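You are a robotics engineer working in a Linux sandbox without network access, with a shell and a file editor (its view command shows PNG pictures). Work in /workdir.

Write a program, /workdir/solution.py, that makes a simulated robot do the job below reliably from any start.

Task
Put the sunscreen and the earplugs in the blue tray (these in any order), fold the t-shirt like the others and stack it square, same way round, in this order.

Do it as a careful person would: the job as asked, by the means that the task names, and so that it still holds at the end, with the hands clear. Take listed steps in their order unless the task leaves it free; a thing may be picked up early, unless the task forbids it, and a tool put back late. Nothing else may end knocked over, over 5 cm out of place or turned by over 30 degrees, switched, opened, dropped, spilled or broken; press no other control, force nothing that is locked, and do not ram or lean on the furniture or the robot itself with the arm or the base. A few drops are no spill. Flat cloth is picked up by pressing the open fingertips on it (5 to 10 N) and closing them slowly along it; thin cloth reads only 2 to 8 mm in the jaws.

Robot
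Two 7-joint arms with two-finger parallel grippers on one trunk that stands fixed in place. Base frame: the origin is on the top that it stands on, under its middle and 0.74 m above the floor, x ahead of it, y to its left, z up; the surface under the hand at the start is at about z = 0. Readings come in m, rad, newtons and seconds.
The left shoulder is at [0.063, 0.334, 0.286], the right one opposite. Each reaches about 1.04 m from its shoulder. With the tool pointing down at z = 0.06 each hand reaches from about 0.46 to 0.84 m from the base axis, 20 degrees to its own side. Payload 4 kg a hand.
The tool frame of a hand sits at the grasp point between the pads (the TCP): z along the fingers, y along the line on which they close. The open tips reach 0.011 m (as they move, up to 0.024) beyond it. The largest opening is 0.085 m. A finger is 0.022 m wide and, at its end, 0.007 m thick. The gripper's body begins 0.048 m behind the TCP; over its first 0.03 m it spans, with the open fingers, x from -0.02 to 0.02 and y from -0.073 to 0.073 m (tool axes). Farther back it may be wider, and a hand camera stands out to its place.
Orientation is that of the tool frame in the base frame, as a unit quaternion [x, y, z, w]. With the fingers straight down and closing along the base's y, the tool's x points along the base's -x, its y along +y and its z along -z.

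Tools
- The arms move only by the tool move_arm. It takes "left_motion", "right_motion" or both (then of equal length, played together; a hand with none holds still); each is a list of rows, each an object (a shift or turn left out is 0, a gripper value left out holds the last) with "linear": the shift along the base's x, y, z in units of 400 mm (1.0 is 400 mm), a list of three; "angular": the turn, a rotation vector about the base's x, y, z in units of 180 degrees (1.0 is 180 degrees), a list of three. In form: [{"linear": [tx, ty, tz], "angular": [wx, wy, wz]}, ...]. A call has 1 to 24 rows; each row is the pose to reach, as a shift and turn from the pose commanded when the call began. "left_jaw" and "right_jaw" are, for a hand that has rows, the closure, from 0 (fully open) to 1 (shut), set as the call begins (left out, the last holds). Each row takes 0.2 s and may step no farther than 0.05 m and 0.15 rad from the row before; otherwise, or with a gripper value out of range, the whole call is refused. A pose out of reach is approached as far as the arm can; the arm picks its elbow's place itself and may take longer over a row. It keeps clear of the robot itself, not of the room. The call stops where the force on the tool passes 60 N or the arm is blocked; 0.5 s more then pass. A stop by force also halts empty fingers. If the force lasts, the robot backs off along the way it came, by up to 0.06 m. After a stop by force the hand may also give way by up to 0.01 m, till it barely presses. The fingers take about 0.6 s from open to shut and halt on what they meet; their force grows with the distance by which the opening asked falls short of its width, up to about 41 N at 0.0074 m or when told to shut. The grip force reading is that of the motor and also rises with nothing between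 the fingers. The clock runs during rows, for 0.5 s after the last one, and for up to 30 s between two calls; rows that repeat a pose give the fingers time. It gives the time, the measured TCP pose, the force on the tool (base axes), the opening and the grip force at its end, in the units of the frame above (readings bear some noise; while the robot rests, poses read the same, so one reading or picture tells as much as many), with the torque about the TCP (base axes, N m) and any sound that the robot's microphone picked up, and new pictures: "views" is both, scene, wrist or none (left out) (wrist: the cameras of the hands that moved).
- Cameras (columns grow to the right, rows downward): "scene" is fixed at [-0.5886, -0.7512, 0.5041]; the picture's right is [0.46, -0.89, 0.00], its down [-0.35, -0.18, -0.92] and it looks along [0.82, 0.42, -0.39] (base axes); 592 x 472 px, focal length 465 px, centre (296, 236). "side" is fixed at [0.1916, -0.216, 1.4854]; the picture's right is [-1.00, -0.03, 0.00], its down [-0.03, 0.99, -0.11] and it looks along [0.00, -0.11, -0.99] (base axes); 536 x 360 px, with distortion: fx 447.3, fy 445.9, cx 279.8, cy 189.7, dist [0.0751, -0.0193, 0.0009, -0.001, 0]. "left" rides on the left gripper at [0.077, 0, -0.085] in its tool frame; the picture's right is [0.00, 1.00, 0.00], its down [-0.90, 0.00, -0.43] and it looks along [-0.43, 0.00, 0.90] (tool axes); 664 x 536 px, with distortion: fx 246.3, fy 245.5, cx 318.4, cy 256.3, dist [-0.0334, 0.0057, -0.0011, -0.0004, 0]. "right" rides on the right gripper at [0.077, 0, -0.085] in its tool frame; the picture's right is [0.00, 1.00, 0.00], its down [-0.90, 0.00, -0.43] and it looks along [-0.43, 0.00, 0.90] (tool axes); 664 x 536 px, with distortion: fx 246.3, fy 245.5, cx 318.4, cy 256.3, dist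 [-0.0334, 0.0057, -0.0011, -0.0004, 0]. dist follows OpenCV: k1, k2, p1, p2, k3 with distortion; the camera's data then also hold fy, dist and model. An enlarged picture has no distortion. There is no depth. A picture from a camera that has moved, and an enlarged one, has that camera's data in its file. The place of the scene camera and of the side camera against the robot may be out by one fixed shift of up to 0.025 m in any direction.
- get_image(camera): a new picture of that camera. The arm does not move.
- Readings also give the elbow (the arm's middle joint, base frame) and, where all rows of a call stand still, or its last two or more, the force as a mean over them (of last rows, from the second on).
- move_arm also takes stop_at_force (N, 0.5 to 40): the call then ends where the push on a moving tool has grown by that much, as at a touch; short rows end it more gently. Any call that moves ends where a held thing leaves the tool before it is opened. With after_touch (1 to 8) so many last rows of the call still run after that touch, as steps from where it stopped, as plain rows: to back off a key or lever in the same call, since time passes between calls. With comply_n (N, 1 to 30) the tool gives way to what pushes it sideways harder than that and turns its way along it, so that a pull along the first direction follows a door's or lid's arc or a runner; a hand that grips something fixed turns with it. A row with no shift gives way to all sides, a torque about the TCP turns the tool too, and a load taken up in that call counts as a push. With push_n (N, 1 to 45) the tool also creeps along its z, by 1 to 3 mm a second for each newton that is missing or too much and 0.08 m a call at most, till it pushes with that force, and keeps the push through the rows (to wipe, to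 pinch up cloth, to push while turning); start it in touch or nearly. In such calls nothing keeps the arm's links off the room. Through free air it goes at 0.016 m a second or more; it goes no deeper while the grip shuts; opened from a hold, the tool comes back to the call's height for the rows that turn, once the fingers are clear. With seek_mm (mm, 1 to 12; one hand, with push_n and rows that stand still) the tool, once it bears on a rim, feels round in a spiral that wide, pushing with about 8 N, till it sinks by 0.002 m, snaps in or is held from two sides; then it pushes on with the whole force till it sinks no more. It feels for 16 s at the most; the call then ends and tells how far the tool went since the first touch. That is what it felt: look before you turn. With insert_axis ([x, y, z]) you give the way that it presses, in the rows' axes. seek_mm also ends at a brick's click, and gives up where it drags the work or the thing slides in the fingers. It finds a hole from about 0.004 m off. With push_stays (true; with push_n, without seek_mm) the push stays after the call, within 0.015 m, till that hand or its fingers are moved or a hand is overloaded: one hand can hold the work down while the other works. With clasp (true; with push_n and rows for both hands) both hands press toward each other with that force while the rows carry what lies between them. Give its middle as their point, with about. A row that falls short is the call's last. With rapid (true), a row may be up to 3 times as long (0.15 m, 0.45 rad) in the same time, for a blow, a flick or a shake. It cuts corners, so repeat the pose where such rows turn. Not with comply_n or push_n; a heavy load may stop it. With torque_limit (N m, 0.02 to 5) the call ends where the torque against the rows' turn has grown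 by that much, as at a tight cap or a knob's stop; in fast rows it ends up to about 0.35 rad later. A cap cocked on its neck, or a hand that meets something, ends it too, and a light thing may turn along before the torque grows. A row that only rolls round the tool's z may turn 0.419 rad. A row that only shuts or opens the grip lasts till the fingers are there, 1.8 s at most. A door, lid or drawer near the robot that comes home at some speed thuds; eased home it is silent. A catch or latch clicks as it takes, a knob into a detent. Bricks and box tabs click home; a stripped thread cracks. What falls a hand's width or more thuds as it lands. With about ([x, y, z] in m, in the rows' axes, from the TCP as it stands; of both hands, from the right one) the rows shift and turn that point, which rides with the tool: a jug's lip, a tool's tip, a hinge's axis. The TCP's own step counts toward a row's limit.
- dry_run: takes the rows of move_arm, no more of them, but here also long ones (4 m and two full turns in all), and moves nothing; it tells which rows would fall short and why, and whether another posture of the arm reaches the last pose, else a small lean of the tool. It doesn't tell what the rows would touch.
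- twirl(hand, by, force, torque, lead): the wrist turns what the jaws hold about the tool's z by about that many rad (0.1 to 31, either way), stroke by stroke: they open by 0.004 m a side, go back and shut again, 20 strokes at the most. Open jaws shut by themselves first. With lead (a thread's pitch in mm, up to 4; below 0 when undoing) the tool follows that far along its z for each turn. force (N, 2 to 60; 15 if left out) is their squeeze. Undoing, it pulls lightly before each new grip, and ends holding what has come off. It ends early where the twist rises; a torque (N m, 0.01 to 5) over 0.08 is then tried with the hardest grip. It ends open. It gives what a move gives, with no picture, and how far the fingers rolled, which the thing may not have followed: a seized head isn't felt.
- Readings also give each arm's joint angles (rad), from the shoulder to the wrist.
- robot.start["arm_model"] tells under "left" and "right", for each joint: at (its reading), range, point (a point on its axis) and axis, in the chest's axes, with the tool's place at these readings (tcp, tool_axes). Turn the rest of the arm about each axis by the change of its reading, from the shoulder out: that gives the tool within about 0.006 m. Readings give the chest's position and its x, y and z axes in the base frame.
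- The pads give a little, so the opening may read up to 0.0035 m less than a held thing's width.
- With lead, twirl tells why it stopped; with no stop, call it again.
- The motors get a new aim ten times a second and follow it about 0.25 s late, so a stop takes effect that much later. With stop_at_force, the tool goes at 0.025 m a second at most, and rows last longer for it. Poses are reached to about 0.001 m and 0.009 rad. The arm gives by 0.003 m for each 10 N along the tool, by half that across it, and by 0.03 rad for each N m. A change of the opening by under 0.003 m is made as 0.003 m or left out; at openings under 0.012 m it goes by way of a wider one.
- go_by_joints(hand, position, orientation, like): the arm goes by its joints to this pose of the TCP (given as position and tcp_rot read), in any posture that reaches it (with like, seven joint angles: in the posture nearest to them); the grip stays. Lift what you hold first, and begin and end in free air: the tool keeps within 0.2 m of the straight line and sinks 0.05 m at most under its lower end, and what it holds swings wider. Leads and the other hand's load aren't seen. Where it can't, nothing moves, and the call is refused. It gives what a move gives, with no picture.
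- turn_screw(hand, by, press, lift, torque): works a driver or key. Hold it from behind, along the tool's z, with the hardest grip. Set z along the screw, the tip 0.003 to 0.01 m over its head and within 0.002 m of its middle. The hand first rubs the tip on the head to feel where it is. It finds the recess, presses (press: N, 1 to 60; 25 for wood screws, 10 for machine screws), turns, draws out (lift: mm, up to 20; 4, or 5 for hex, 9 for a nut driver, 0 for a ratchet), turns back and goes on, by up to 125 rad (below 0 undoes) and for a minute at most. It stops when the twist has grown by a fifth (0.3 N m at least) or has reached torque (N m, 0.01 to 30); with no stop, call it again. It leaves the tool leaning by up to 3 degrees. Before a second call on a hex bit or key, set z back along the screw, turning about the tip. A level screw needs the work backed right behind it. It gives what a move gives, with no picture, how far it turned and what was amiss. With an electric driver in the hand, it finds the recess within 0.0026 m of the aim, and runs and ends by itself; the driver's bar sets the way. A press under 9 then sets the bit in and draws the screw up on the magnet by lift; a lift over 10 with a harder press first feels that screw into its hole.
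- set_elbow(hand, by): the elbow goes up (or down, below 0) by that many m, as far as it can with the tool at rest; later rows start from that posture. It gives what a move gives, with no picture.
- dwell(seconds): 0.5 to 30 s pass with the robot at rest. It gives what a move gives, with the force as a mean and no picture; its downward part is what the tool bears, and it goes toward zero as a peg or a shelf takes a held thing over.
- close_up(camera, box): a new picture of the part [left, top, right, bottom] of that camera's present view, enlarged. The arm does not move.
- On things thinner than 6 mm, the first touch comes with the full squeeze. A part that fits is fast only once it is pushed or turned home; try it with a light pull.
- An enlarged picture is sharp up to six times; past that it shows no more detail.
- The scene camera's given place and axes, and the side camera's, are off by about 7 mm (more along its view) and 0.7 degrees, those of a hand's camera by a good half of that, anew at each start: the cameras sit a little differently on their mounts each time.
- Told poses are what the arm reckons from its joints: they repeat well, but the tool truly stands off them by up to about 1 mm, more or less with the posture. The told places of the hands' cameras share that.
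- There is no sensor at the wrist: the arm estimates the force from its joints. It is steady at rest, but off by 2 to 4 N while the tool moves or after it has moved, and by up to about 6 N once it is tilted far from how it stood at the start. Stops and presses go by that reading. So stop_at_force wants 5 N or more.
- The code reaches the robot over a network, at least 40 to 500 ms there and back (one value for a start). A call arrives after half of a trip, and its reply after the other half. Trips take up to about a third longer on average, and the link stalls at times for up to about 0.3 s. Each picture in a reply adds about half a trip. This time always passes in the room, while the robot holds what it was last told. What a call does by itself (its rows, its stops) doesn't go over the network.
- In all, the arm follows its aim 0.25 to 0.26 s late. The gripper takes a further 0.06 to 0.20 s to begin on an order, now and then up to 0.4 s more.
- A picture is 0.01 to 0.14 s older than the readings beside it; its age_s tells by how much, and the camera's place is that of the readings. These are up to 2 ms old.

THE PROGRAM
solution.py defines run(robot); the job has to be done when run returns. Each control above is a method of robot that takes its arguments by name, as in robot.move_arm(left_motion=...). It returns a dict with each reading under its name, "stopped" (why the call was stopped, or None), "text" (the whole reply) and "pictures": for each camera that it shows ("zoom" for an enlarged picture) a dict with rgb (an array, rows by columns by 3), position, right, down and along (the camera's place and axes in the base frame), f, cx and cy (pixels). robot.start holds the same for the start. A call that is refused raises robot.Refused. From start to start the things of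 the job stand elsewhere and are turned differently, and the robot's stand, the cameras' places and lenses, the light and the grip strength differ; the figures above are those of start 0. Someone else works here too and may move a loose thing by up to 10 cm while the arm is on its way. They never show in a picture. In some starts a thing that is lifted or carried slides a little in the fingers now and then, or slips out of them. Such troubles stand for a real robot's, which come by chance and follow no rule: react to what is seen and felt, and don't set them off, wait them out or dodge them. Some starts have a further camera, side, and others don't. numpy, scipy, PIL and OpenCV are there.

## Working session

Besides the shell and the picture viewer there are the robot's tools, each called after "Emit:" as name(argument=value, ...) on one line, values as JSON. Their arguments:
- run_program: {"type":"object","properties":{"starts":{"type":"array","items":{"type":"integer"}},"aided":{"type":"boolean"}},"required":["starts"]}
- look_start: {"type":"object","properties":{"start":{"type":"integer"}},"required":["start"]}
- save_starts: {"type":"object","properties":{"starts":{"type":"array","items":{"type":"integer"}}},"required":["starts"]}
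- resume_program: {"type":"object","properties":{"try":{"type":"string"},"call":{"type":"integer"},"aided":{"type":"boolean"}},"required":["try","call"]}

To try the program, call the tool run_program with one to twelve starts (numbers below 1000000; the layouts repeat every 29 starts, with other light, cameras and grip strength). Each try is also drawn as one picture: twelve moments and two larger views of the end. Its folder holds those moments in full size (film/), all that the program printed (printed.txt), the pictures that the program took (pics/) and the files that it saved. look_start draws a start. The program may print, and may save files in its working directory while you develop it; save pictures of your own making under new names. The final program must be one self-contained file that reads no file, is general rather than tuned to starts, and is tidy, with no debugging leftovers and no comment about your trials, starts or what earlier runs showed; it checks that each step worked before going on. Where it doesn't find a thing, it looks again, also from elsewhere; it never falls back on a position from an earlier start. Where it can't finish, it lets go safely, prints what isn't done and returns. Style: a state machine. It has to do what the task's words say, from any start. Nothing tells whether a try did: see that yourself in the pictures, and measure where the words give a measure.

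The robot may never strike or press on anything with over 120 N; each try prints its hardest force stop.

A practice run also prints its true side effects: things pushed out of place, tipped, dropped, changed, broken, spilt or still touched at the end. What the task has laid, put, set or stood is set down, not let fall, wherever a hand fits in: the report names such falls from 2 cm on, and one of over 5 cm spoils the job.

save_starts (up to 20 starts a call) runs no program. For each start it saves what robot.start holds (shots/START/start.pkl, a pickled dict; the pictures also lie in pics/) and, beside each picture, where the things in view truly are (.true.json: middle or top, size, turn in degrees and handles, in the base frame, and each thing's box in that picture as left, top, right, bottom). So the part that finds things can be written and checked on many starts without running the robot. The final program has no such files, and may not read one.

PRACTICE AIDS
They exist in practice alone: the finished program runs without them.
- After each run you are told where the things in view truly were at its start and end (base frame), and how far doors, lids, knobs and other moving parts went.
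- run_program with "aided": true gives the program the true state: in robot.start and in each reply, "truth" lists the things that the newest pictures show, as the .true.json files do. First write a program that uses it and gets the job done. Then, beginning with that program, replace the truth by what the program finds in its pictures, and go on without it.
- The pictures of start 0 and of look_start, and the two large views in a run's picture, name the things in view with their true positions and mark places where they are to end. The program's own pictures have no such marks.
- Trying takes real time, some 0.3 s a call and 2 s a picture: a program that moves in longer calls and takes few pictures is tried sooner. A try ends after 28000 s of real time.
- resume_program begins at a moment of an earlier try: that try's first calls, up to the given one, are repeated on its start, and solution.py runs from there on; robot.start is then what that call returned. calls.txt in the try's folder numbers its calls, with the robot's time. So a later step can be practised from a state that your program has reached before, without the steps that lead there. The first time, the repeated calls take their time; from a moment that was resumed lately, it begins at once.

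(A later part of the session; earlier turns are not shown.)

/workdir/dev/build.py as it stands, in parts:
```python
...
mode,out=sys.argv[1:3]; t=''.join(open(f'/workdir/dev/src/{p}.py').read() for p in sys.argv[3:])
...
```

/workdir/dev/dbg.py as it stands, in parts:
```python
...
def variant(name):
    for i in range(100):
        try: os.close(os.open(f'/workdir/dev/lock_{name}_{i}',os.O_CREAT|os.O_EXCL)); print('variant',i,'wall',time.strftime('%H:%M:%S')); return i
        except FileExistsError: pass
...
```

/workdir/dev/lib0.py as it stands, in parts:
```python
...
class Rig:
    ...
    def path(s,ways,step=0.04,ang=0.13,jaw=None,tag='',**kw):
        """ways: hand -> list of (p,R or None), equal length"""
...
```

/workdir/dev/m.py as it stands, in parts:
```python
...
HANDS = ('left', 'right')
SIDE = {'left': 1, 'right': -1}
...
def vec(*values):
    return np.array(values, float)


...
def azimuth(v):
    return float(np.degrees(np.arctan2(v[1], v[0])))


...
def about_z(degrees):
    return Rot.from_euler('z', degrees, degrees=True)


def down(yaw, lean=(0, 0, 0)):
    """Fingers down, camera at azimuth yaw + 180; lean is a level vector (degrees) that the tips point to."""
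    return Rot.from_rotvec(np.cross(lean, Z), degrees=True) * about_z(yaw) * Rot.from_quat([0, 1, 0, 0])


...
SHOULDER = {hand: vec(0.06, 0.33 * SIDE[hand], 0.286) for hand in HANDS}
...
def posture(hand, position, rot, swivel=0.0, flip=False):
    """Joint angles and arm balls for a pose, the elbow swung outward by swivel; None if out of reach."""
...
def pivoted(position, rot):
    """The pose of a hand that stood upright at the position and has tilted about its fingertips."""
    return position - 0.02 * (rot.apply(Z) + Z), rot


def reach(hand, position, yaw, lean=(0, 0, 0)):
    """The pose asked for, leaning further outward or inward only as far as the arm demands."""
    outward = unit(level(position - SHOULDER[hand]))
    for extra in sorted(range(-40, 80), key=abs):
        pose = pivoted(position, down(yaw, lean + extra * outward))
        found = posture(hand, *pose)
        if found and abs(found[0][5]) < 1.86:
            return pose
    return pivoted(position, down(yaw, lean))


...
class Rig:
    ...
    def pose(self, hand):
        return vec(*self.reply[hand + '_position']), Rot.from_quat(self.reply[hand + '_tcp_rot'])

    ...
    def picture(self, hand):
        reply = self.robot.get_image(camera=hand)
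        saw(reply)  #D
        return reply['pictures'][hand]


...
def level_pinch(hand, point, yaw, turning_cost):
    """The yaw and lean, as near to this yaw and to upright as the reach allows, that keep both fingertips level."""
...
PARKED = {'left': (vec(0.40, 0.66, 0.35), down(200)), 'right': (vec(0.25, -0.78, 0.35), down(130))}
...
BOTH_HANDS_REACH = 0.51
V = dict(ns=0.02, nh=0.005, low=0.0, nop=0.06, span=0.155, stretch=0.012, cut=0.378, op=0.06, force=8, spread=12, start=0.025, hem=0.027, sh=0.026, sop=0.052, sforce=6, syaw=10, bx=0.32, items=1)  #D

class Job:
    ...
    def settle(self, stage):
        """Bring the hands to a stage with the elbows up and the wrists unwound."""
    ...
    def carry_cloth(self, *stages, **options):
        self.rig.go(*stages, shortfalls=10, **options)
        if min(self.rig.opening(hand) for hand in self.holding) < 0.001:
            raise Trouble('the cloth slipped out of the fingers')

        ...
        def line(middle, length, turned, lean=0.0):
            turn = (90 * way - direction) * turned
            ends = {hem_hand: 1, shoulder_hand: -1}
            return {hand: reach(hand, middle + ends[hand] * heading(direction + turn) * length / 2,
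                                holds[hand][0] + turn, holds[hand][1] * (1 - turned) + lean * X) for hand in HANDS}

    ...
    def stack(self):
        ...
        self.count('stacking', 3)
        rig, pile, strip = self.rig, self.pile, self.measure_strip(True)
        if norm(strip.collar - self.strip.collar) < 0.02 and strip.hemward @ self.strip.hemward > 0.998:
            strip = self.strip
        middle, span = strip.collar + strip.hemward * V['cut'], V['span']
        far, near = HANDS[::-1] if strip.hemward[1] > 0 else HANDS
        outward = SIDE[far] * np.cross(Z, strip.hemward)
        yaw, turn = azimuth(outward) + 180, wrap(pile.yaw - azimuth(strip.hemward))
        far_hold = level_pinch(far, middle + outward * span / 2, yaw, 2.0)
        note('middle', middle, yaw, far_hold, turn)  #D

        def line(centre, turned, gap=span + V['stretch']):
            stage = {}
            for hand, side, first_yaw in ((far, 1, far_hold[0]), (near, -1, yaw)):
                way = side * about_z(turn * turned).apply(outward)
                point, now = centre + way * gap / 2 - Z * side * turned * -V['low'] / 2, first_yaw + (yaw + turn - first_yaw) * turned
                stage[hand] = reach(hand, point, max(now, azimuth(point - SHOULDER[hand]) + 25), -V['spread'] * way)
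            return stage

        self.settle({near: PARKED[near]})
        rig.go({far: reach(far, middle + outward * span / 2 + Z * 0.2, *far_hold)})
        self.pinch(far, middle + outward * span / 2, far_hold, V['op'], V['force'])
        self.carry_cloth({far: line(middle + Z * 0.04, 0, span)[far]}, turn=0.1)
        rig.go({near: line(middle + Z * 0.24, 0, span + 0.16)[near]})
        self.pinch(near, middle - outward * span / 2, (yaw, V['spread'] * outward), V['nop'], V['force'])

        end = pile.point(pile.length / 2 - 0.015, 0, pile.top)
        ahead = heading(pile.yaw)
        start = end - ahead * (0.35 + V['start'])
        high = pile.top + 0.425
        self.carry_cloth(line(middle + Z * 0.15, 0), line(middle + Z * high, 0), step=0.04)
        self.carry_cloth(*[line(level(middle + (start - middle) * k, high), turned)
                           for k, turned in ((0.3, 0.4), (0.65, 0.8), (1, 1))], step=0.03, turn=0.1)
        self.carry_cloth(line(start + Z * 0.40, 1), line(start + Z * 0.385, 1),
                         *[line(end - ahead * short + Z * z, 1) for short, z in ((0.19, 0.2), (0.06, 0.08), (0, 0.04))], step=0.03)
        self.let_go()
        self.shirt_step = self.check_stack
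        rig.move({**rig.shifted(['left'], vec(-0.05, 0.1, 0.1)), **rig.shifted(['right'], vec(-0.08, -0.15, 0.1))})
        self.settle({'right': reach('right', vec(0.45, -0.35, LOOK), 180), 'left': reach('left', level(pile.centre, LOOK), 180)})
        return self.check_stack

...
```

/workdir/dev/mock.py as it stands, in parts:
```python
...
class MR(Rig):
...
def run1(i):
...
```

```bash
cd /workdir/dev && for s in 0 7 8 16 17 26 6 10 18 19 20 23; do echo -n "s$s "; grep -h "^ *middle" ../runs/018_start$s/log.txt | sed 's/array//; s/  */ /g' | cut -c1-170; done; cat mock.py; sed -n '/STATE stack/,$p' ../runs/018_start8/log.txt | grep -v "slices\|like" | cut -c1-200 | head -50
```

```text
s0  middle [0.4323, -0.2441, 0.0] 179.13528949084153 (179.13528949084153, ([ 5.9993167 , -0.09054884, -0. ])) 92.83961921868456
s7  middle [0.4321, -0.2041, 0.0] 179.77299670112583 (179.77299670112583, ([-0., 0., 0.])) 98.4178611861422
s8  middle [0.4257, -0.1699, 0.0] 180.7569272318201 (180.7569272318201, ([-0., -0., 0.])) 86.82355525109006
s16  middle [0.4365, -0.252, 0.0] 180.34408925630186 (180.34408925630186, ([ 7.99985574, 0.04804363, -0. ])) 91.44585133932497
s17  middle [0.4324, -0.228, 0.0] 180.2289318654397 (180.2289318654397, ([ 3.99996807, 0.01598242, -0. ])) 87.9811587717673
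s26  middle [0.4304, -0.211, 0.0] 180.08553789633345 (180.08553789633345, ([-0., -0., 0.])) 75.17090894204546
s6  middle [0.4891, 0.0451, 0.0] 179.72145077114857 (179.72145077114857, ([-0., 0., 0.])) -88.72145077114855
s10  middle [0.4908, 0.1498, 0.0] 181.24402310051292 (181.24402310051292, ([-0., -0., 0.])) -88.24402310051293
s18  middle [0.4875, 0.1378, 0.0] 181.27017968603775 (181.27017968603775, ([-0., -0., 0.])) -89.77017968603775
s19  middle [0.4928, 0.038, 0.0] 180.47330982448975 (180.47330982448975, ([-0., -0., 0.])) -87.47330982448975
s20  middle [0.4942, 0.144, 0.0] 180.5069713072589 (180.5069713072589, ([-0., -0., 0.])) -86.5069713072589
s23  middle [0.4894, 0.142, 0.0] 180.17560226194382 (180.17560226194382, ([-0., -0., 0.])) -87.67560226194384
import sys; sys.path.insert(0,'/workdir/dev')
import m, cam; from m import *
m.note=m.trace=lambda *a: None; m.print=lambda *a: None
class R:
    class Refused(Exception): pass
    start={h+k:v for h in HANDS for k,v in (('_position',[0.45,0.4*SIDE[h],0.42]),('_tcp_rot',[1,0,0,0]),('_opening',0.085),('_contact_force',[0,0,0]))}
class MR(Rig):
    def __init__(s): s.robot=R; s.aim={h:reach(h,vec(0.45,0.4*SIDE[h],0.42),180) for h in HANDS}; s.o=dict.fromkeys(HANDS,0.085); s.worst={}; s.reply={'stopped':None,'text':''}; s.n=0; s.phase=''; s.q={}
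    def pose(s,h): return s.aim[h]
    def opening(s,h): return max(s.o[h],0.005)
    def push(s,h): return 0
    def w(s,k,v):
        k=(s.phase,k)
        if k not in s.worst or v<s.worst[k][0]: s.worst[k]=(v,s.n)
    def check(s,jump=False):
        B={}
        for h in HANDS:
            p=posture(h,*s.aim[h])
            if p is None: s.w('reach '+h[0],-1); return
            for j in (1,3,4,5,6): s.w(f'{h[0]}q{j+1}',np.degrees(JOINT_LIMITS[j]-abs(p[0][j])))
            if not jump and h in s.q and np.abs(p[0]-s.q[h])[4:].max()>2: s.w('wrap '+h[0],-1)
            s.q[h]=p[0]; B[h]=np.r_[p[1],hand_balls(*s.aim[h],s.opening(h))]
            s.w('trunk',1000*clearance(B[h],TRUNK+[COLUMNS[i] for i in ((1,3) if h=='left' else (0,2))]))
        s.w('arms',1000*clearance(B['left'],[(b[:3],b[:3],b[3]) for b in B['right']]))
    def play(s,rows,opening=None,**o):
        s.o.update(opening or {}); s.n+=1
        for r in rows: s.aim.update(r); s.check()
        return True
    def swing(s,h,pose,joints=None): s.aim[h]=pose; s.q.pop(h,None); return True
def run1(i):
    T=cam.truth(i); j=Job.__new__(Job); j.rig=MR(); j.tries=Counter(); j.holding=set(); j.mounts=None
    sh=T['orange t-shirt']; c=np.array(sh['own_corners']); c[:,2]=0; ac=unit(c[1]-c[0]); hw=np.cross(ac,Z)
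    ty=round(sh['centre'][1]-0.46,2); ty=min((-0.33,-0.43,-0.68,-0.73,-0.78),key=lambda y:abs(y-ty)); ty=T.get('blue tray',{}).get('centre',[0,ty])[1]
    j.tray=Box(vec(0.44,ty,0),0,0.22,0.17,0.04); P=T.get('folded orange t-shirt')
    j.pile=Box(level(P['centre']),P['yaw']-90,0.356,0.286,0.034) if P else Box(vec(0.41,ty+1.04,0),(-11,11)[i%2],0.356,0.286,0.034)
    class Sh(Shirt):
        def inside_edge(s,st,out,ins): return st-out*ins if out@hw>0 else st+hw*(0.02+ins)
    j.spread_shirt=lambda: Sh(c[0],level(sh['neck'])-hw*0.017,ac,hw,None)
    j.view=lambda h: None; m.keep=lambda *a: None
    j.rig.phase='Z'; j.fold_sides()
    def ms(settle):
        mid=j.strip.collar+j.strip.hemward*0.35; j.look(settle,left=mid+Y*0.2,right=mid-Y*0.2); return j.strip
    j.measure_strip=ms; ms(False); j.rig.phase='P'
    j.pile_home=j.pile; j.locate_pile=lambda e:e; j.fetch_pile()
    j.rig.phase='S'; j.stack(); j.rig.phase='P'; j.return_pile()
    return ty,j
if __name__=='__main__':
    V.update(eval(sys.argv[1]) if len(sys.argv)>1 else {})
    for i in (map(int,sys.argv[2:]) if len(sys.argv)>2 else range(29)):
        notes=[]; m.note=lambda *a: notes.append(a)
        try: ty,j=run1(i)
        except Trouble as e: print(i,e); continue
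        H=[n[0] for n in notes if isinstance(n[0],dict)][0]; F=[n[3] for n in notes if n[0]=='middle'][0]
        print(i,ty,' '.join(f'{h[0]:.0f}/{norm(h[1]):.0f}' for h in (*H.values(),F)),'|',' '.join(f'{k[0]}:{k[1]}={v[0]:.0f}@{v[1]}' for k,v in j.rig.worst.items() if v[0]<(30 if k[1] in('arms','trunk') else 9)))
      STATE stack
[52 t=111.8 w=785] | l [0.396, 0.058, 0.419] F[0.4, 0.8, 1.8] o85.2 g0 | r [0.424, -0.34, 0.418] F[0.6, 1.5, 0.7] o85.2 g0 
[53 t=113.8 w=788] | l [0.396, 0.058, 0.42] F[0.5, 0.8, 1.9] o85.2 g0 | r [0.395, -0.342, 0.421] F[1.1, 1.5, 1.3] o85.2 g0 
[54 t=114.7 w=789] | l [0.396, 0.059, 0.42] F[0.5, 2.0, -1.0] o85.2 g0 | r [0.396, -0.342, 0.42] F[1.3, 1.4, 1.6] o85.2 g0 
      strip Box(centre=array([ 0.42618448, -0.13591385,  0.        ]), yaw=-89.72845751047134, length=0.6972717900276184, width=0.26352315735816956, top=0.0) edges 0.009 -0.0 tips [-0.345, -0.0145]
      middle [0.4257, -0.1699, 0.0] 180.7569272318201 (180.7569272318201, array([-0., -0.,  0.])) 86.82355525109006
[57 t=119.2 w=797] | l [0.396, 0.058, 0.42] F[0.5, 2.1, -1.0] o85.2 g0 | r [0.25, -0.781, 0.35] F[0.6, 0.2, 1.6] o85.2 g0 
[58 t=121.2 w=800] | l [0.5, -0.169, 0.201] F[-0.1, 1.0, -0.7] o85.2 g0 | r [0.25, -0.78, 0.35] F[0.4, 0.0, 1.7] o85.2 g0 
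[59 t=122.6 w=802] | l [0.501, -0.168, 0.1] F[1.6, -1.4, -1.9] o60.5 g0 | r [0.25, -0.78, 0.35] F[0.5, -0.1, 1.7] o85.2 g0 
[60 t=123.7 w=808] | l [0.501, -0.169, 0.032] F[-1.6, 0.8, -0.1] o60.5 g0 | r [0.25, -0.78, 0.35] F[0.5, 0.0, 1.7] o85.2 g0 
[61 t=125.1 w=837] | l [0.501, -0.169, 0.024] F[0.2, 0.1, 3.9] o60.5 g1 | r [0.25, -0.78, 0.35] F[0.5, -0.1, 1.7] o85.2 g0 
[62 t=126.6 w=871] | l [0.501, -0.169, 0.024] F[-1.2, 1.5, 7.2] o60.7 g1 | r [0.25, -0.78, 0.35] F[0.4, -0.1, 1.8] o85.2 g0 
[63 t=129.7 w=966] | l [0.503, -0.17, 0.029] F[0.7, -0.6, 7.2] o6.7 g29 | r [0.25, -0.78, 0.35] F[0.5, 0.1, 1.7] o85.2 g0 
[64 t=130.9 w=1013] | l [0.503, -0.166, 0.033] F[0.6, -0.1, -0.9] o6.7 g29 | r [0.25, -0.78, 0.35] F[0.4, 0.0, 1.7] o85.2 g0 
[65 t=134.3 w=1101] | l [0.503, -0.166, 0.033] F[0.0, 0.5, -0.6] o6.7 g29 | r [0.266, -0.172, 0.24] F[0.9, 1.2, 0.8] o85.2 g0 
[66 t=135.9 w=1145] | l [0.503, -0.167, 0.033] F[-0.2, 0.6, -1.1] o6.7 g29 | r [0.346, -0.171, 0.1] F[1.1, -0.1, 1.7] o60.0 g0 
[67 t=137.5 w=1184] | l [0.503, -0.167, 0.033] F[-0.1, 0.5, -1.1] o6.7 g29 | r [0.346, -0.17, 0.031] F[-0.3, 0.5, 2.9] o60.0 g0 
[68 t=139.0 w=1215] | l [0.503, -0.166, 0.033] F[-0.1, 0.5, -1.0] o6.7 g29 | r [0.347, -0.171, 0.026] F[-1.8, 0.4, 2.9] o60.0 g0 
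[69 t=140.4 w=1245] | l [0.503, -0.166, 0.033] F[-0.1, 0.5, -1.1] o6.7 g28 | r [0.348, -0.171, 0.024] F[-3.5, -0.2, 10.4] o60.7 g3 
[70 t=141.9 w=1273] | l [0.503, -0.166, 0.033] F[-0.1, 0.4, -1.1] o6.7 g29 | r [0.348, -0.171, 0.024] F[-3.4, -0.2, 10.6] o60.7 g2 
[71 t=144.3 w=1321] | l [0.503, -0.166, 0.033] F[0.0, 0.6, -1.0] o6.7 g29 | r [0.349, -0.17, 0.029] F[1.2, -1.0, 12.2] o6.7 g25 
[72 t=147.8 w=1409] | l [0.502, -0.159, 0.448] F[-0.6, 0.0, -0.1] o6.5 g27 | r [0.339, -0.172, 0.452] F[0.9, 1.7, 0.4] o6.7 g24 
[73 t=151.2 w=1470] | l [0.351, 0.179, 0.45] F[0.4, -0.4, -2.2] o6.5 g27 | r [0.258, 0.043, 0.452] F[-0.1, 0.1, -1.0] o6.7 g24 
[74 t=154.3 w=1540] | l [0.184, 0.481, 0.45] F[0.5, -0.6, -1.1] o6.0 g26 | r [0.18, 0.308, 0.451] F[0.1, 2.7, -0.5] o6.5 g23 
[75 t=158.9 w=1842] | l [0.56, 0.469, 0.072] F[-9.1, -1.1, 16.4] o6.5 g28 | r [0.552, 0.296, 0.075] F[-6.0, 0.9, 9.2] o6.7 g25 
[76 t=161.6 w=2058] | l [0.561, 0.469, 0.075] F[1.4, -0.2, -0.1] o52.8 g0 | r [0.552, 0.296, 0.077] F[0.9, 1.5, -0.5] o52.8 g0 
[77 t=163.7 w=2104] | l [0.561, 0.467, 0.165] F[-0.2, 0.4, 0.0] o52.8 g0 | r [0.554, 0.293, 0.167] F[0.5, 1.5, 1.4] o52.8 g0 
[78 t=166.4 w=2108] | l [0.512, 0.567, 0.265] F[-0.1, -0.2, 0.3] o52.8 g0 | r [0.474, 0.143, 0.266] F[1.9, 1.9, 0.7] o52.8 g0 
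[79 t=173.3 w=2118] | l [0.512, 0.567, 0.265] F[-0.1, -0.2, 0.3] o52.8 g0 | r [0.451, -0.35, 0.42] F[0.5, 2.3, 0.6] o52.8 g0 
[80 t=176.3 w=2123] | l [0.396, 0.387, 0.42] F[0.6, 1.7, 0.5] o52.8 g0 | r [0.451, -0.35, 0.42] F[0.4, 2.2, 0.7] o52.8 g0 
      STATE check_stack
[81 t=177.6 w=2125] | l [0.362, 0.287, 0.42] F[1.7, 0.4, -0.2] o84.7 g0 | r [0.45, -0.35, 0.42] F[0.5, 2.2, -0.4] o52.8 g0 
[83 t=180.2 w=2130] | l [0.372, 0.486, 0.421] F[-0.4, 1.0, -0.9] o84.7 g0 | r [0.45, -0.35, 0.42] F[0.4, 2.3, -0.3] o52.8 g0 
[85 t=182.5 w=2135] | l [0.368, 0.388, 0.42] F[1.5, 0.7, -0.5] o84.7 g0 | r [0.45, -0.35, 0.42] F[0.5, 2.3, -0.3] o52.8 g0 
      track 0.07 [0.393, 0.379, 0.0] 3.1
[88 t=189.3 w=2149] | l [0.368, 0.388, 0.42] F[1.3, 0.6, -0.5] o84.7 g0 | r [0.38, -0.011, 0.289] F[0.0, 2.9, -1.5] o52.8 g0 
[89 t=190.8 w=2151] | l [0.368, 0.388, 0.42] F[1.3, 0.7, -0.5] o84.7 g0 | r [0.38, -0.011, 0.138] F[0.0, 2.9, -1.8] o85.2 g0 
[91 t=192.7 w=2156] | l [0.368, 0.388, 0.42] F[1.3, 0.5, -0.5] o84.7 g0 | r [0.38, -0.012, 0.289] F[0.4, 2.8, -2.4] o85.2 g0 
[92 t=197.7 w=2164] | l [0.368, 0.388, 0.42] F[1.5, 0.5, -0.4] o84.7 g0 | r [0.45, -0.35, 0.42] F[2.4, 2.0, 0.2] o85.2 g0 
      STATE return_pile
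```

```bash
cd /workdir/dev && python - <<'E'
import re
p='src/d_job.py'; s=open(p).read()
old=s[s.index("        def line(centre, turned, gap=span + V['stretch']):"):s.index("        self.settle({near: PARKED[near]})")]
new='''        def line(centre, turned, gap=span + V['stretch']):
            stage = {}
            for hand, side, (first_yaw, lean) in ((far, 1, far_hold), (near, -1, near_hold)):
                way = side * about_z(turn * turned).apply(outward)
                point, now = centre + way * gap / 2, first_yaw + (yaw + turn - first_yaw) * turned
                inward = np.interp(turned, (0, 1), (V['spread'], V['curl'] - side * lean @ outward))
                stage[hand] = reach(hand, point, max(now, azimuth(point - SHOULDER[hand]) + 25), -inward * way)
            return stage

'''
s=s.replace(old,new)
s=s.replace("""        far_hold = level_pinch(far, middle + outward * span / 2, yaw, 2.0)
""","""        far_hold, near_hold = level_pinch(far, middle + outward * span / 2, yaw, 2.0), (yaw, V['spread'] * outward)
""")
s=s.replace("(yaw, V['spread'] * outward), V['nop'], V['force'])","near_hold, V['op'], V['force'])")
s=s.replace("""step=0.03, turn=0.1)
        self.carry_cloth(line(start + Z * 0.40""","""step=0.03, turn=0.1)
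        hanging(self)  #D
        self.carry_cloth(line(start + Z * 0.40""")
s=s.replace("low=0.0, nop=0.06, ","curl=28, ")
open(p,'w').write(s)
open('dbg.py','a').write('''
def hanging(job):
    g=job.rig; out={}
    if not hasattr(g.robot,'get_image'): return
    for h in ('left','right'):
        out[h]=g.picture(h); out[h+'_pose']=(g.pose(h)[0],g.pose(h)[1].as_quat())
    out['scene']=g.picture('scene'); out['mounts']=job.mounts; p=job.pile; out['pile']=(p.centre,p.yaw,p.length,p.width,p.top)
    pickle.dump(out,open('hang.pkl','wb'))
''')
E
cat build.py | head -30; cat > tl.py <<'E'
import sys; sys.path.insert(0,'/workdir/dev')
import mock, m; from m import *
V.update(eval(sys.argv[1]))
for i in map(int,sys.argv[2:]):
    log=[]; op=mock.MR.play
    def play(s,rows,opening=None,**o):
        if s.phase=='S': log.append(rows)
        return op(s,rows,opening,**o)
    mock.MR.play=play; ty,j=mock.run1(i); mock.MR.play=op
    rows=[r for c in log for r in c if len(r)==2]
    k=[n for n,r in enumerate(rows) if r['left'][0][2]>0.44 and abs(r['left'][0][0]-r['right'][0][0])<0.05 and r['left'][0][0]<0.25]
    seq=rows[k[-1]:]; e=min(range(len(seq)),key=lambda n:seq[n]['left'][0][2])
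    f=lambda r:' '.join('%3.0f/%3.0f'%(np.degrees(np.arcsin(-SIDE[h]*r[h][1].apply(Z)[1])),np.degrees(np.arcsin(r[h][1].apply(Z)[0]))) for h in HANDS)
    print(i,ty,np.round(j.pile.centre[:2],2),' | '.join(f(seq[n]) for n in (0,e//3,2*e//3,e)))
E
python build.py dev m.py a_base b_see c_plan d_job; python tl.py "dict(curl=13)" 0 7 8 25 6 10 20; python mock.py "dict(curl=28)" 0 7 8 25 6 10 20 16 19;  python mock.py "dict(curl=40)" 0 7 8 25 6 10 20 16 19
```

```text
import sys,re
# usage: build.py dev|final out parts...
mode,out=sys.argv[1:3]; t=''.join(open(f'/workdir/dev/src/{p}.py').read() for p in sys.argv[3:])
if mode=='final': t=''.join(l for l in t.splitlines(True) if not l.rstrip().endswith('#D'))
else: t=t.replace('import itertools\n',"import itertools\nimport sys; sys.path.insert(0,'/workdir/dev')\nfrom dbg import *\n",1)
open(out,'w').write(t)
0 -0.73 182/0 212/20 180/10 | S:lq6=-0@32 S:rq4=4@27
7 -0.68 185/0 195/20 180/2 | S:lq6=-2@32 S:rq4=7@27
8 -0.68 185/0 195/20 180/4 | S:rq4=6@27
25 -0.78 185/0 223/20 180/28 | S:lq6=4@32 S:rq4=4@27 S:arms=22@27 S:wrap r=-1@27
6 -0.43 183/10 193/0 180/0 | S:lq6=8@37 S:lq7=8@34 S:arms=23@33 S:reach r=-1@34 S:reach l=-1@38
10 -0.33 183/0 193/0 180/0 | S:lq6=8@37 S:lq7=8@34 S:arms=24@33 S:reach r=-1@34 S:reach l=-1@38
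20 -0.33 187/0 197/0 180/0 | S:lq6=8@37 S:lq7=8@34 S:arms=24@33 S:reach r=-1@34 S:reach l=-1@38
16 -0.73 183/0 209/20 180/14 | S:lq6=0@32 S:rq4=4@27 S:arms=30@27
19 -0.43 185/4 195/0 180/0 | S:lq6=8@37 S:lq7=8@34 S:arms=23@33 S:reach r=-1@34 S:reach l=-1@38
0 -0.73 182/0 212/20 180/10 | S:lq6=-5@32 S:rq4=4@27
7 -0.68 185/0 195/20 180/2 | S:lq6=-7@32 S:rq4=7@27
8 -0.68 185/0 195/20 180/4 | S:lq6=8@36 S:rq4=6@27 S:arms=29@32
25 -0.78 185/0 223/20 180/28 | S:lq6=-1@32 S:rq4=4@27 S:arms=22@27 S:wrap r=-1@27
6 -0.43 183/10 193/0 180/0 | S:lq6=0@34 S:lq7=3@34 S:arms=23@33 S:reach r=-1@34 S:reach l=-1@37
10 -0.33 183/0 193/0 180/0 | S:lq6=7@37 S:lq7=3@34 S:arms=24@33 S:reach r=-1@34 S:reach l=-1@37
20 -0.33 187/0 197/0 180/0 | S:lq6=7@37 S:lq7=3@34 S:arms=24@33 S:reach r=-1@34 S:reach l=-1@37
16 -0.73 183/0 209/20 180/14 | S:lq6=-4@32 S:rq4=4@27 S:arms=30@27
19 -0.43 185/4 195/0 180/0 | S:lq6=0@34 S:lq7=3@34 S:arms=23@33 S:reach r=-1@34 S:reach l=-1@37
```

```bash
cd /workdir/dev && sed -i 's/^V.update(eval/from builtins import print\nV.update(eval/' tl.py && for c in 0 13 28; do echo curl $c; python tl.py "dict(curl=$c)" 0 8 25 6 10; done; python mock.py "dict(curl=13)" 0 8 25 6 10
```

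```text
curl 0
0 -0.73 [0.36 0.31] -10/ -0  12/ -0 | -10/ -0  12/ -0 | -10/ -0  12/ -0 | -10/ -0  12/ -0
8 -0.68 [0.41 0.36]  -4/  1  21/  4 |  -4/  1  14/  3 |  -4/  1  12/  2 |  -4/  1  12/  2
25 -0.78 [0.34 0.24] -28/ -1  12/ -0 | -28/ -1  12/ -0 | -28/ -1  12/ -0 | -28/ -1  12/ -0
6 -0.43 [0.41 0.61]   7/  3  35/  6 |  12/  0  28/  8 |  12/  0  25/ 12 |  12/  0  31/ 20
10 -0.33 [0.41 0.71]   7/  3  35/  6 |  12/  0  28/  8 |  12/  0  25/ 12 |  12/  0  31/ 20
curl 13
0 -0.73 [0.36 0.31]  -2/  8  25/ -1 |   3/  0  25/ -1 |   3/  0  25/ -1 |   3/  0  25/ -1
8 -0.68 [0.41 0.36]   6/  1  25/  5 |   9/ -2  25/  5 |   9/ -2  25/  5 |   9/ -2  25/  5
25 -0.78 [0.34 0.24] -15/ -1  25/ -1 | -15/ -1  25/ -1 | -15/ -1  25/ -1 | -15/ -1  25/ -1
6 -0.43 [0.41 0.61]   9/  8  36/  4 |  20/  3  29/  4 |  25/  0  28/  7 |  25/  0  35/ 14
10 -0.33 [0.41 0.71]   9/  8  36/  4 |  20/  3  29/  4 |  25/  0  28/  7 |  25/  0  35/ 14
curl 28
0 -0.73 [0.36 0.31]  18/  1  40/ -1 |  18/  1  40/ -1 |  18/  1  40/ -1 |  18/  1  40/ -1
8 -0.68 [0.41 0.36]  11/  8  39/  7 |  21/ -2  39/  7 |  24/ -4  39/  7 |  24/ -4  39/  7
25 -0.78 [0.34 0.24]   0/ -0  40/ -1 |   0/  1  40/ -1 |  -0/  0  40/ -1 |  -0/  0  40/ -1
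6 -0.43 [0.41 0.61]  11/ 15  36/  1 |  28/  6  31/  1 |  40/  0  31/  2 |  40/  0  41/  8
10 -0.33 [0.41 0.71]  11/ 15  36/  1 |  28/  6  31/  1 |  40/  0  31/  2 |  40/  0  41/  8
0 -0.73 182/0 212/20 180/10 | S:rq4=4@27
8 -0.68 185/0 195/20 180/4 | S:rq4=6@27
25 -0.78 185/0 223/20 180/28 | S:lq6=-2@32 S:rq4=4@27 S:arms=22@27 S:wrap r=-1@27
6 -0.43 183/10 193/0 180/0 | S:arms=21@35 S:reach r=-1@37 S:reach l=-1@38
10 -0.33 183/0 193/0 180/0 | S:arms=21@35 S:reach r=-1@37 S:reach l=-1@38
```

```bash
cd /workdir/dev && sed -i "s/(yaw, V\['spread'\] \* outward)/(yaw, V['nl'] * outward)/; s/curl=28, /curl=28, nl=12, /" src/d_job.py && python build.py dev m.py a_base b_see c_plan d_job && cat > tm.py <<'E'
import sys; sys.path.insert(0,'/workdir/dev')
import mock, m; from m import *
from builtins import print
V.update(eval(sys.argv[1]))
for i in map(int,sys.argv[2:]):
    log=[]; op=mock.MR.play
    def play(s,rows,opening=None,**o):
        if s.phase=='S':
            old=s.worst; s.worst={}; r=op(s,rows,opening,**o); w=s.worst.get(('S','arms'),(999,))[0]; s.worst=old
            log.append('%d%s'%(w,'*' if 'push_n' in o else '')) if w<80 else None; return r
        return op(s,rows,opening,**o)
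    mock.MR.play=play; ty,j=mock.run1(i); mock.MR.play=op
    print(i,ty,' '.join(log))
E
for nl in 12 5 0 -5; do echo nl $nl; python tm.py "dict(curl=20,nl=$nl,span=0.16)" 0 8 25 6 10; done
```

```text
nl 12
0 -0.73 43 35 35* 35* 36 39 66
8 -0.68 47 38 38* 38* 34 38 37 30
25 -0.78 40 26 26* 26* 31 43 58 61 61 61
6 -0.43 71 65 51 51* 51* 27 30 23
10 -0.33 58 46 46* 46* 27 30 23
nl 5
0 -0.73 28 19 19* 19* 27 38 74 62
8 -0.68 30 21 21* 21* 29 37 37 26
25 -0.78 27 15 15* 15* 23 42 43 43 43 43
6 -0.43 71 47 35 35* 35* 27 29 22
10 -0.33 40 29 29* 29* 27 29 22
nl 0
0 -0.73 16 8 8* 8* 19 37 66 58
8 -0.68 18 10 10* 10* 21 37 38 24
25 -0.78 16 5 5* 5* 16 40 31 31 31 31
6 -0.43 71 28 24 24* 24* 27 28 20
10 -0.33 27 18 18* 18* 27 28 20
nl -5
0 -0.73 4 0 0* 0* 12 37 58 55 68 68
8 -0.68 7 1 1* 1* 14 36 38 23
25 -0.78 5 -3 -3* -3* 9 35 19 19 19 19 68
6 -0.43 71 12 14 14* 14* 27 29 20
10 -0.33 15 8 8* 8* 21 29 20
```

```bash
cd /workdir/dev && python - <<'E'
from m import *
for p in (vec(0.2,0.59,0.46),vec(0.22,0.59,0.42),vec(0.17,0.39,0.46),vec(0.19,0.46,0.46),vec(0.19,0.46,0.42)):
  for lean in (10,20,30):
    pose=pivoted(p,down(270,-lean*Y))
    print(p,lean,[ (sw,np.round(np.degrees(posture('left',*pose,sw)[0][[1,3,5,6]])).astype(int).tolist()) if posture('left',*pose,sw) else None for sw in (-40,0,40,70)])
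E
grep -h "left_joint" ../runs/018_start10/calls.txt | head -2; sed -n '1,3p' ../runs/018_start10/calls.txt | cut -c1-300
```

```text
[0.2  0.59 0.46] 10 [(-40, [-22, 74, 116, 4]), (0, [5, 74, 110, -25]), (40, [-22, 74, 113, -54]), (70, [-37, 74, 120, -75])]
[0.2  0.59 0.46] 20 [(-40, [25, 68, 125, 5]), (0, [12, 68, 118, -23]), (40, [25, 68, 119, -52]), (70, [-39, 68, 124, -73])]
[0.2  0.59 0.46] 30 [(-40, [29, 64, 133, 7]), (0, [19, 64, 126, -22]), (40, [29, 64, 124, -52]), (70, [-43, 64, 127, -73])]
[0.22 0.59 0.42] 10 [(-40, [-24, 81, 110, 2]), (0, [6, 81, 103, -27]), (40, [-24, 81, 105, -57]), (70, [-40, 81, 114, -79])]
[0.22 0.59 0.42] 20 [(-40, [27, 75, 119, 4]), (0, [13, 75, 111, -25]), (40, [27, 75, 111, -54]), (70, [-42, 75, 117, -76])]
[0.22 0.59 0.42] 30 [(-40, [31, 70, 127, 6]), (0, [19, 70, 118, -24]), (40, [31, 70, 117, -53]), (70, [-45, 70, 121, -75])]
[0.17 0.39 0.46] 10 [(-40, [-27, 95, 119, -10]), (0, [-20, 95, 112, -46]), (40, [-27, 95, 111, -81]), (70, [-36, 95, 113, -108])]
[0.17 0.39 0.46] 20 [(-40, [-24, 94, 125, 1]), (0, [-14, 94, 117, -36]), (40, [-24, 94, 112, -72]), (70, [-36, 94, 112, -99])]
[0.17 0.39 0.46] 30 [(-40, [-24, 94, 130, 9]), (0, [-9, 94, 121, -31]), (40, [-24, 94, 114, -67]), (70, [-38, 94, 111, -94])]
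[0.19 0.46 0.46] 10 [(-40, [-23, 89, 117, -3]), (0, [-11, 89, 110, -36]), (40, [-23, 89, 110, -70]), (70, [-35, 89, 115, -95])]
[0.19 0.46 0.46] 20 [(-40, [-22, 87, 124, 3]), (0, [-5, 87, 116, -31]), (40, [-22, 87, 113, -65]), (70, [-37, 87, 115, -90])]
[0.19 0.46 0.46] 30 [(-40, [-23, 85, 129, 8]), (0, [1, 85, 121, -28]), (40, [-23, 85, 116, -62]), (70, [-39, 85, 116, -88])]
[0.19 0.46 0.42] 10 [(-40, [-24, 97, 110, -1]), (0, [-12, 97, 103, -36]), (40, [-24, 97, 104, -70]), (70, [-38, 97, 109, -96])]
[0.19 0.46 0.42] 20 [(-40, [-24, 94, 117, 5]), (0, [-5, 94, 108, -30]), (40, [-24, 94, 106, -64]), (70, [-39, 94, 109, -90])]
[0.19 0.46 0.42] 30 [(-40, [-25, 93, 123, 10]), (0, [1, 93, 113, -26]), (40, [-25, 93, 109, -61]), (70, [-42, 93, 110, -87])]
1 6.3 s go_by_joints
2 12.4 s go_by_joints
3 13.5 s move_arm
```

```bash
cd /workdir/dev && sed -i 's/abs(found\[0\]\[5\]) < 1.86/abs(found[0][5]) < 1.93/' src/a_base.py && cat > var.py <<'E'
from dbg import variant
def choose(job,V):
    B=job.tray.centre[1]<-0.55
    k=variant(('B' if B else 'A')+'19')
    u=dict(items=0,ns=0.012,nh=0.012)
    u['span']=(0.15,0.168)[k%2]
    u.update(dict(nl=12,curl=(16,30,30)[k//2%3]) if B else dict(nl=(0,0,-4)[k//2%3],curl=(22,32,34)[k//2%3]))
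    u['tag']=f"{u['span']} {u['nl']} {u['curl']}"
    V.update(u); print(u); return k
E
rm -f lock_*; python build.py dev m.py a_base b_see c_plan d_job; python build.py dev ../solution.py a_base b_see c_plan d_job; python mock.py "dict(curl=32,nl=0,span=0.15)" 6 10 18 19 20 23;  python mock.py "dict(curl=30,nl=12,span=0.15)" 0 7 8 16 17 26; python tl.py "dict(curl=32,nl=0,span=0.15)" 6 10;  python tl.py "dict(curl=30,nl=12,span=0.15)" 0 8 26; grep -n "def variants" -A3 dbg.py
```

```text
6 -0.43 183/10 193/0 180/0 | S:lq6=5@34 S:arms=14@30 S:reach r=-1@34 S:reach l=-1@38
10 -0.33 183/0 193/0 180/0 | S:lq6=6@34 S:arms=8@30 S:reach r=-1@34 S:reach l=-1@38
18 -0.33 184/0 194/0 180/0 | S:lq6=6@34 S:arms=8@30 S:reach r=-1@34 S:reach l=-1@38
19 -0.43 185/4 195/0 180/0 | P:lq6=7@17 S:lq6=5@34 S:arms=14@30 S:reach r=-1@34 S:reach l=-1@38
20 -0.33 187/0 197/0 180/0 | S:lq6=6@34 S:arms=8@30 S:reach r=-1@34 S:reach l=-1@38
23 -0.33 183/0 193/0 180/0 | Z:arms=28@11 S:lq6=6@34 S:arms=8@30 S:reach r=-1@34 S:reach l=-1@38
0 -0.73 182/0 212/20 180/10 | S:lq6=-1@32 S:rq4=5@27 S:arms=26@27
7 -0.68 185/0 195/20 180/2 | S:lq6=-3@32 S:rq4=7@27 S:arms=27@30
8 -0.68 185/0 195/20 180/4 | S:lq6=6@32 S:rq4=7@27 S:arms=28@30
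16 -0.73 183/0 209/20 180/12 | S:lq6=-1@32 S:rq4=4@27 S:arms=26@27
17 -0.73 182/0 192/20 180/6 | S:lq6=7@32 S:rq4=6@27 S:arms=28@27
26 -0.68 185/0 195/20 180/4 | S:lq6=6@32 S:rq4=7@27 S:arms=28@30
6 -0.43 [0.41 0.61]  14/  9  37/  1 |  26/  3  33/  0 |  32/  0  34/  1 |  32/  0  43/  7
10 -0.33 [0.41 0.71]  14/  9  37/  1 |  26/  3  33/  0 |  32/  0  34/  1 |  32/  0  43/  7
0 -0.73 [0.36 0.31]  20/  1  42/ -1 |  19/  2  42/ -1 |  20/  1  42/ -1 |  20/  1  42/ -1
8 -0.68 [0.41 0.36]  16/  5  41/  7 |  24/ -4  41/  7 |  25/ -5  41/  7 |  25/ -5  41/  7
26 -0.68 [0.41 0.36]  16/  5  41/  7 |  24/ -4  41/  7 |  25/ -5  41/  7 |  25/ -5  41/  7
31:def variants(job,V):
32-    if getattr(S,'v',None) is not None: return
33-    import var; S.v=var.choose(job,V)
34-def side_view(job,pose,back):
```

```bash
cd /workdir/dev && sed -i 's/nl=(0,0,-4)\[k\/\/2%3\]/nl=-4 if k==5 else 0/' var.py && cat var.py | sed -n 7p
```

```text
    u.update(dict(nl=12,curl=(16,30,30)[k//2%3]) if B else dict(nl=-4 if k==5 else 0,curl=(22,32,34)[k//2%3]))
```

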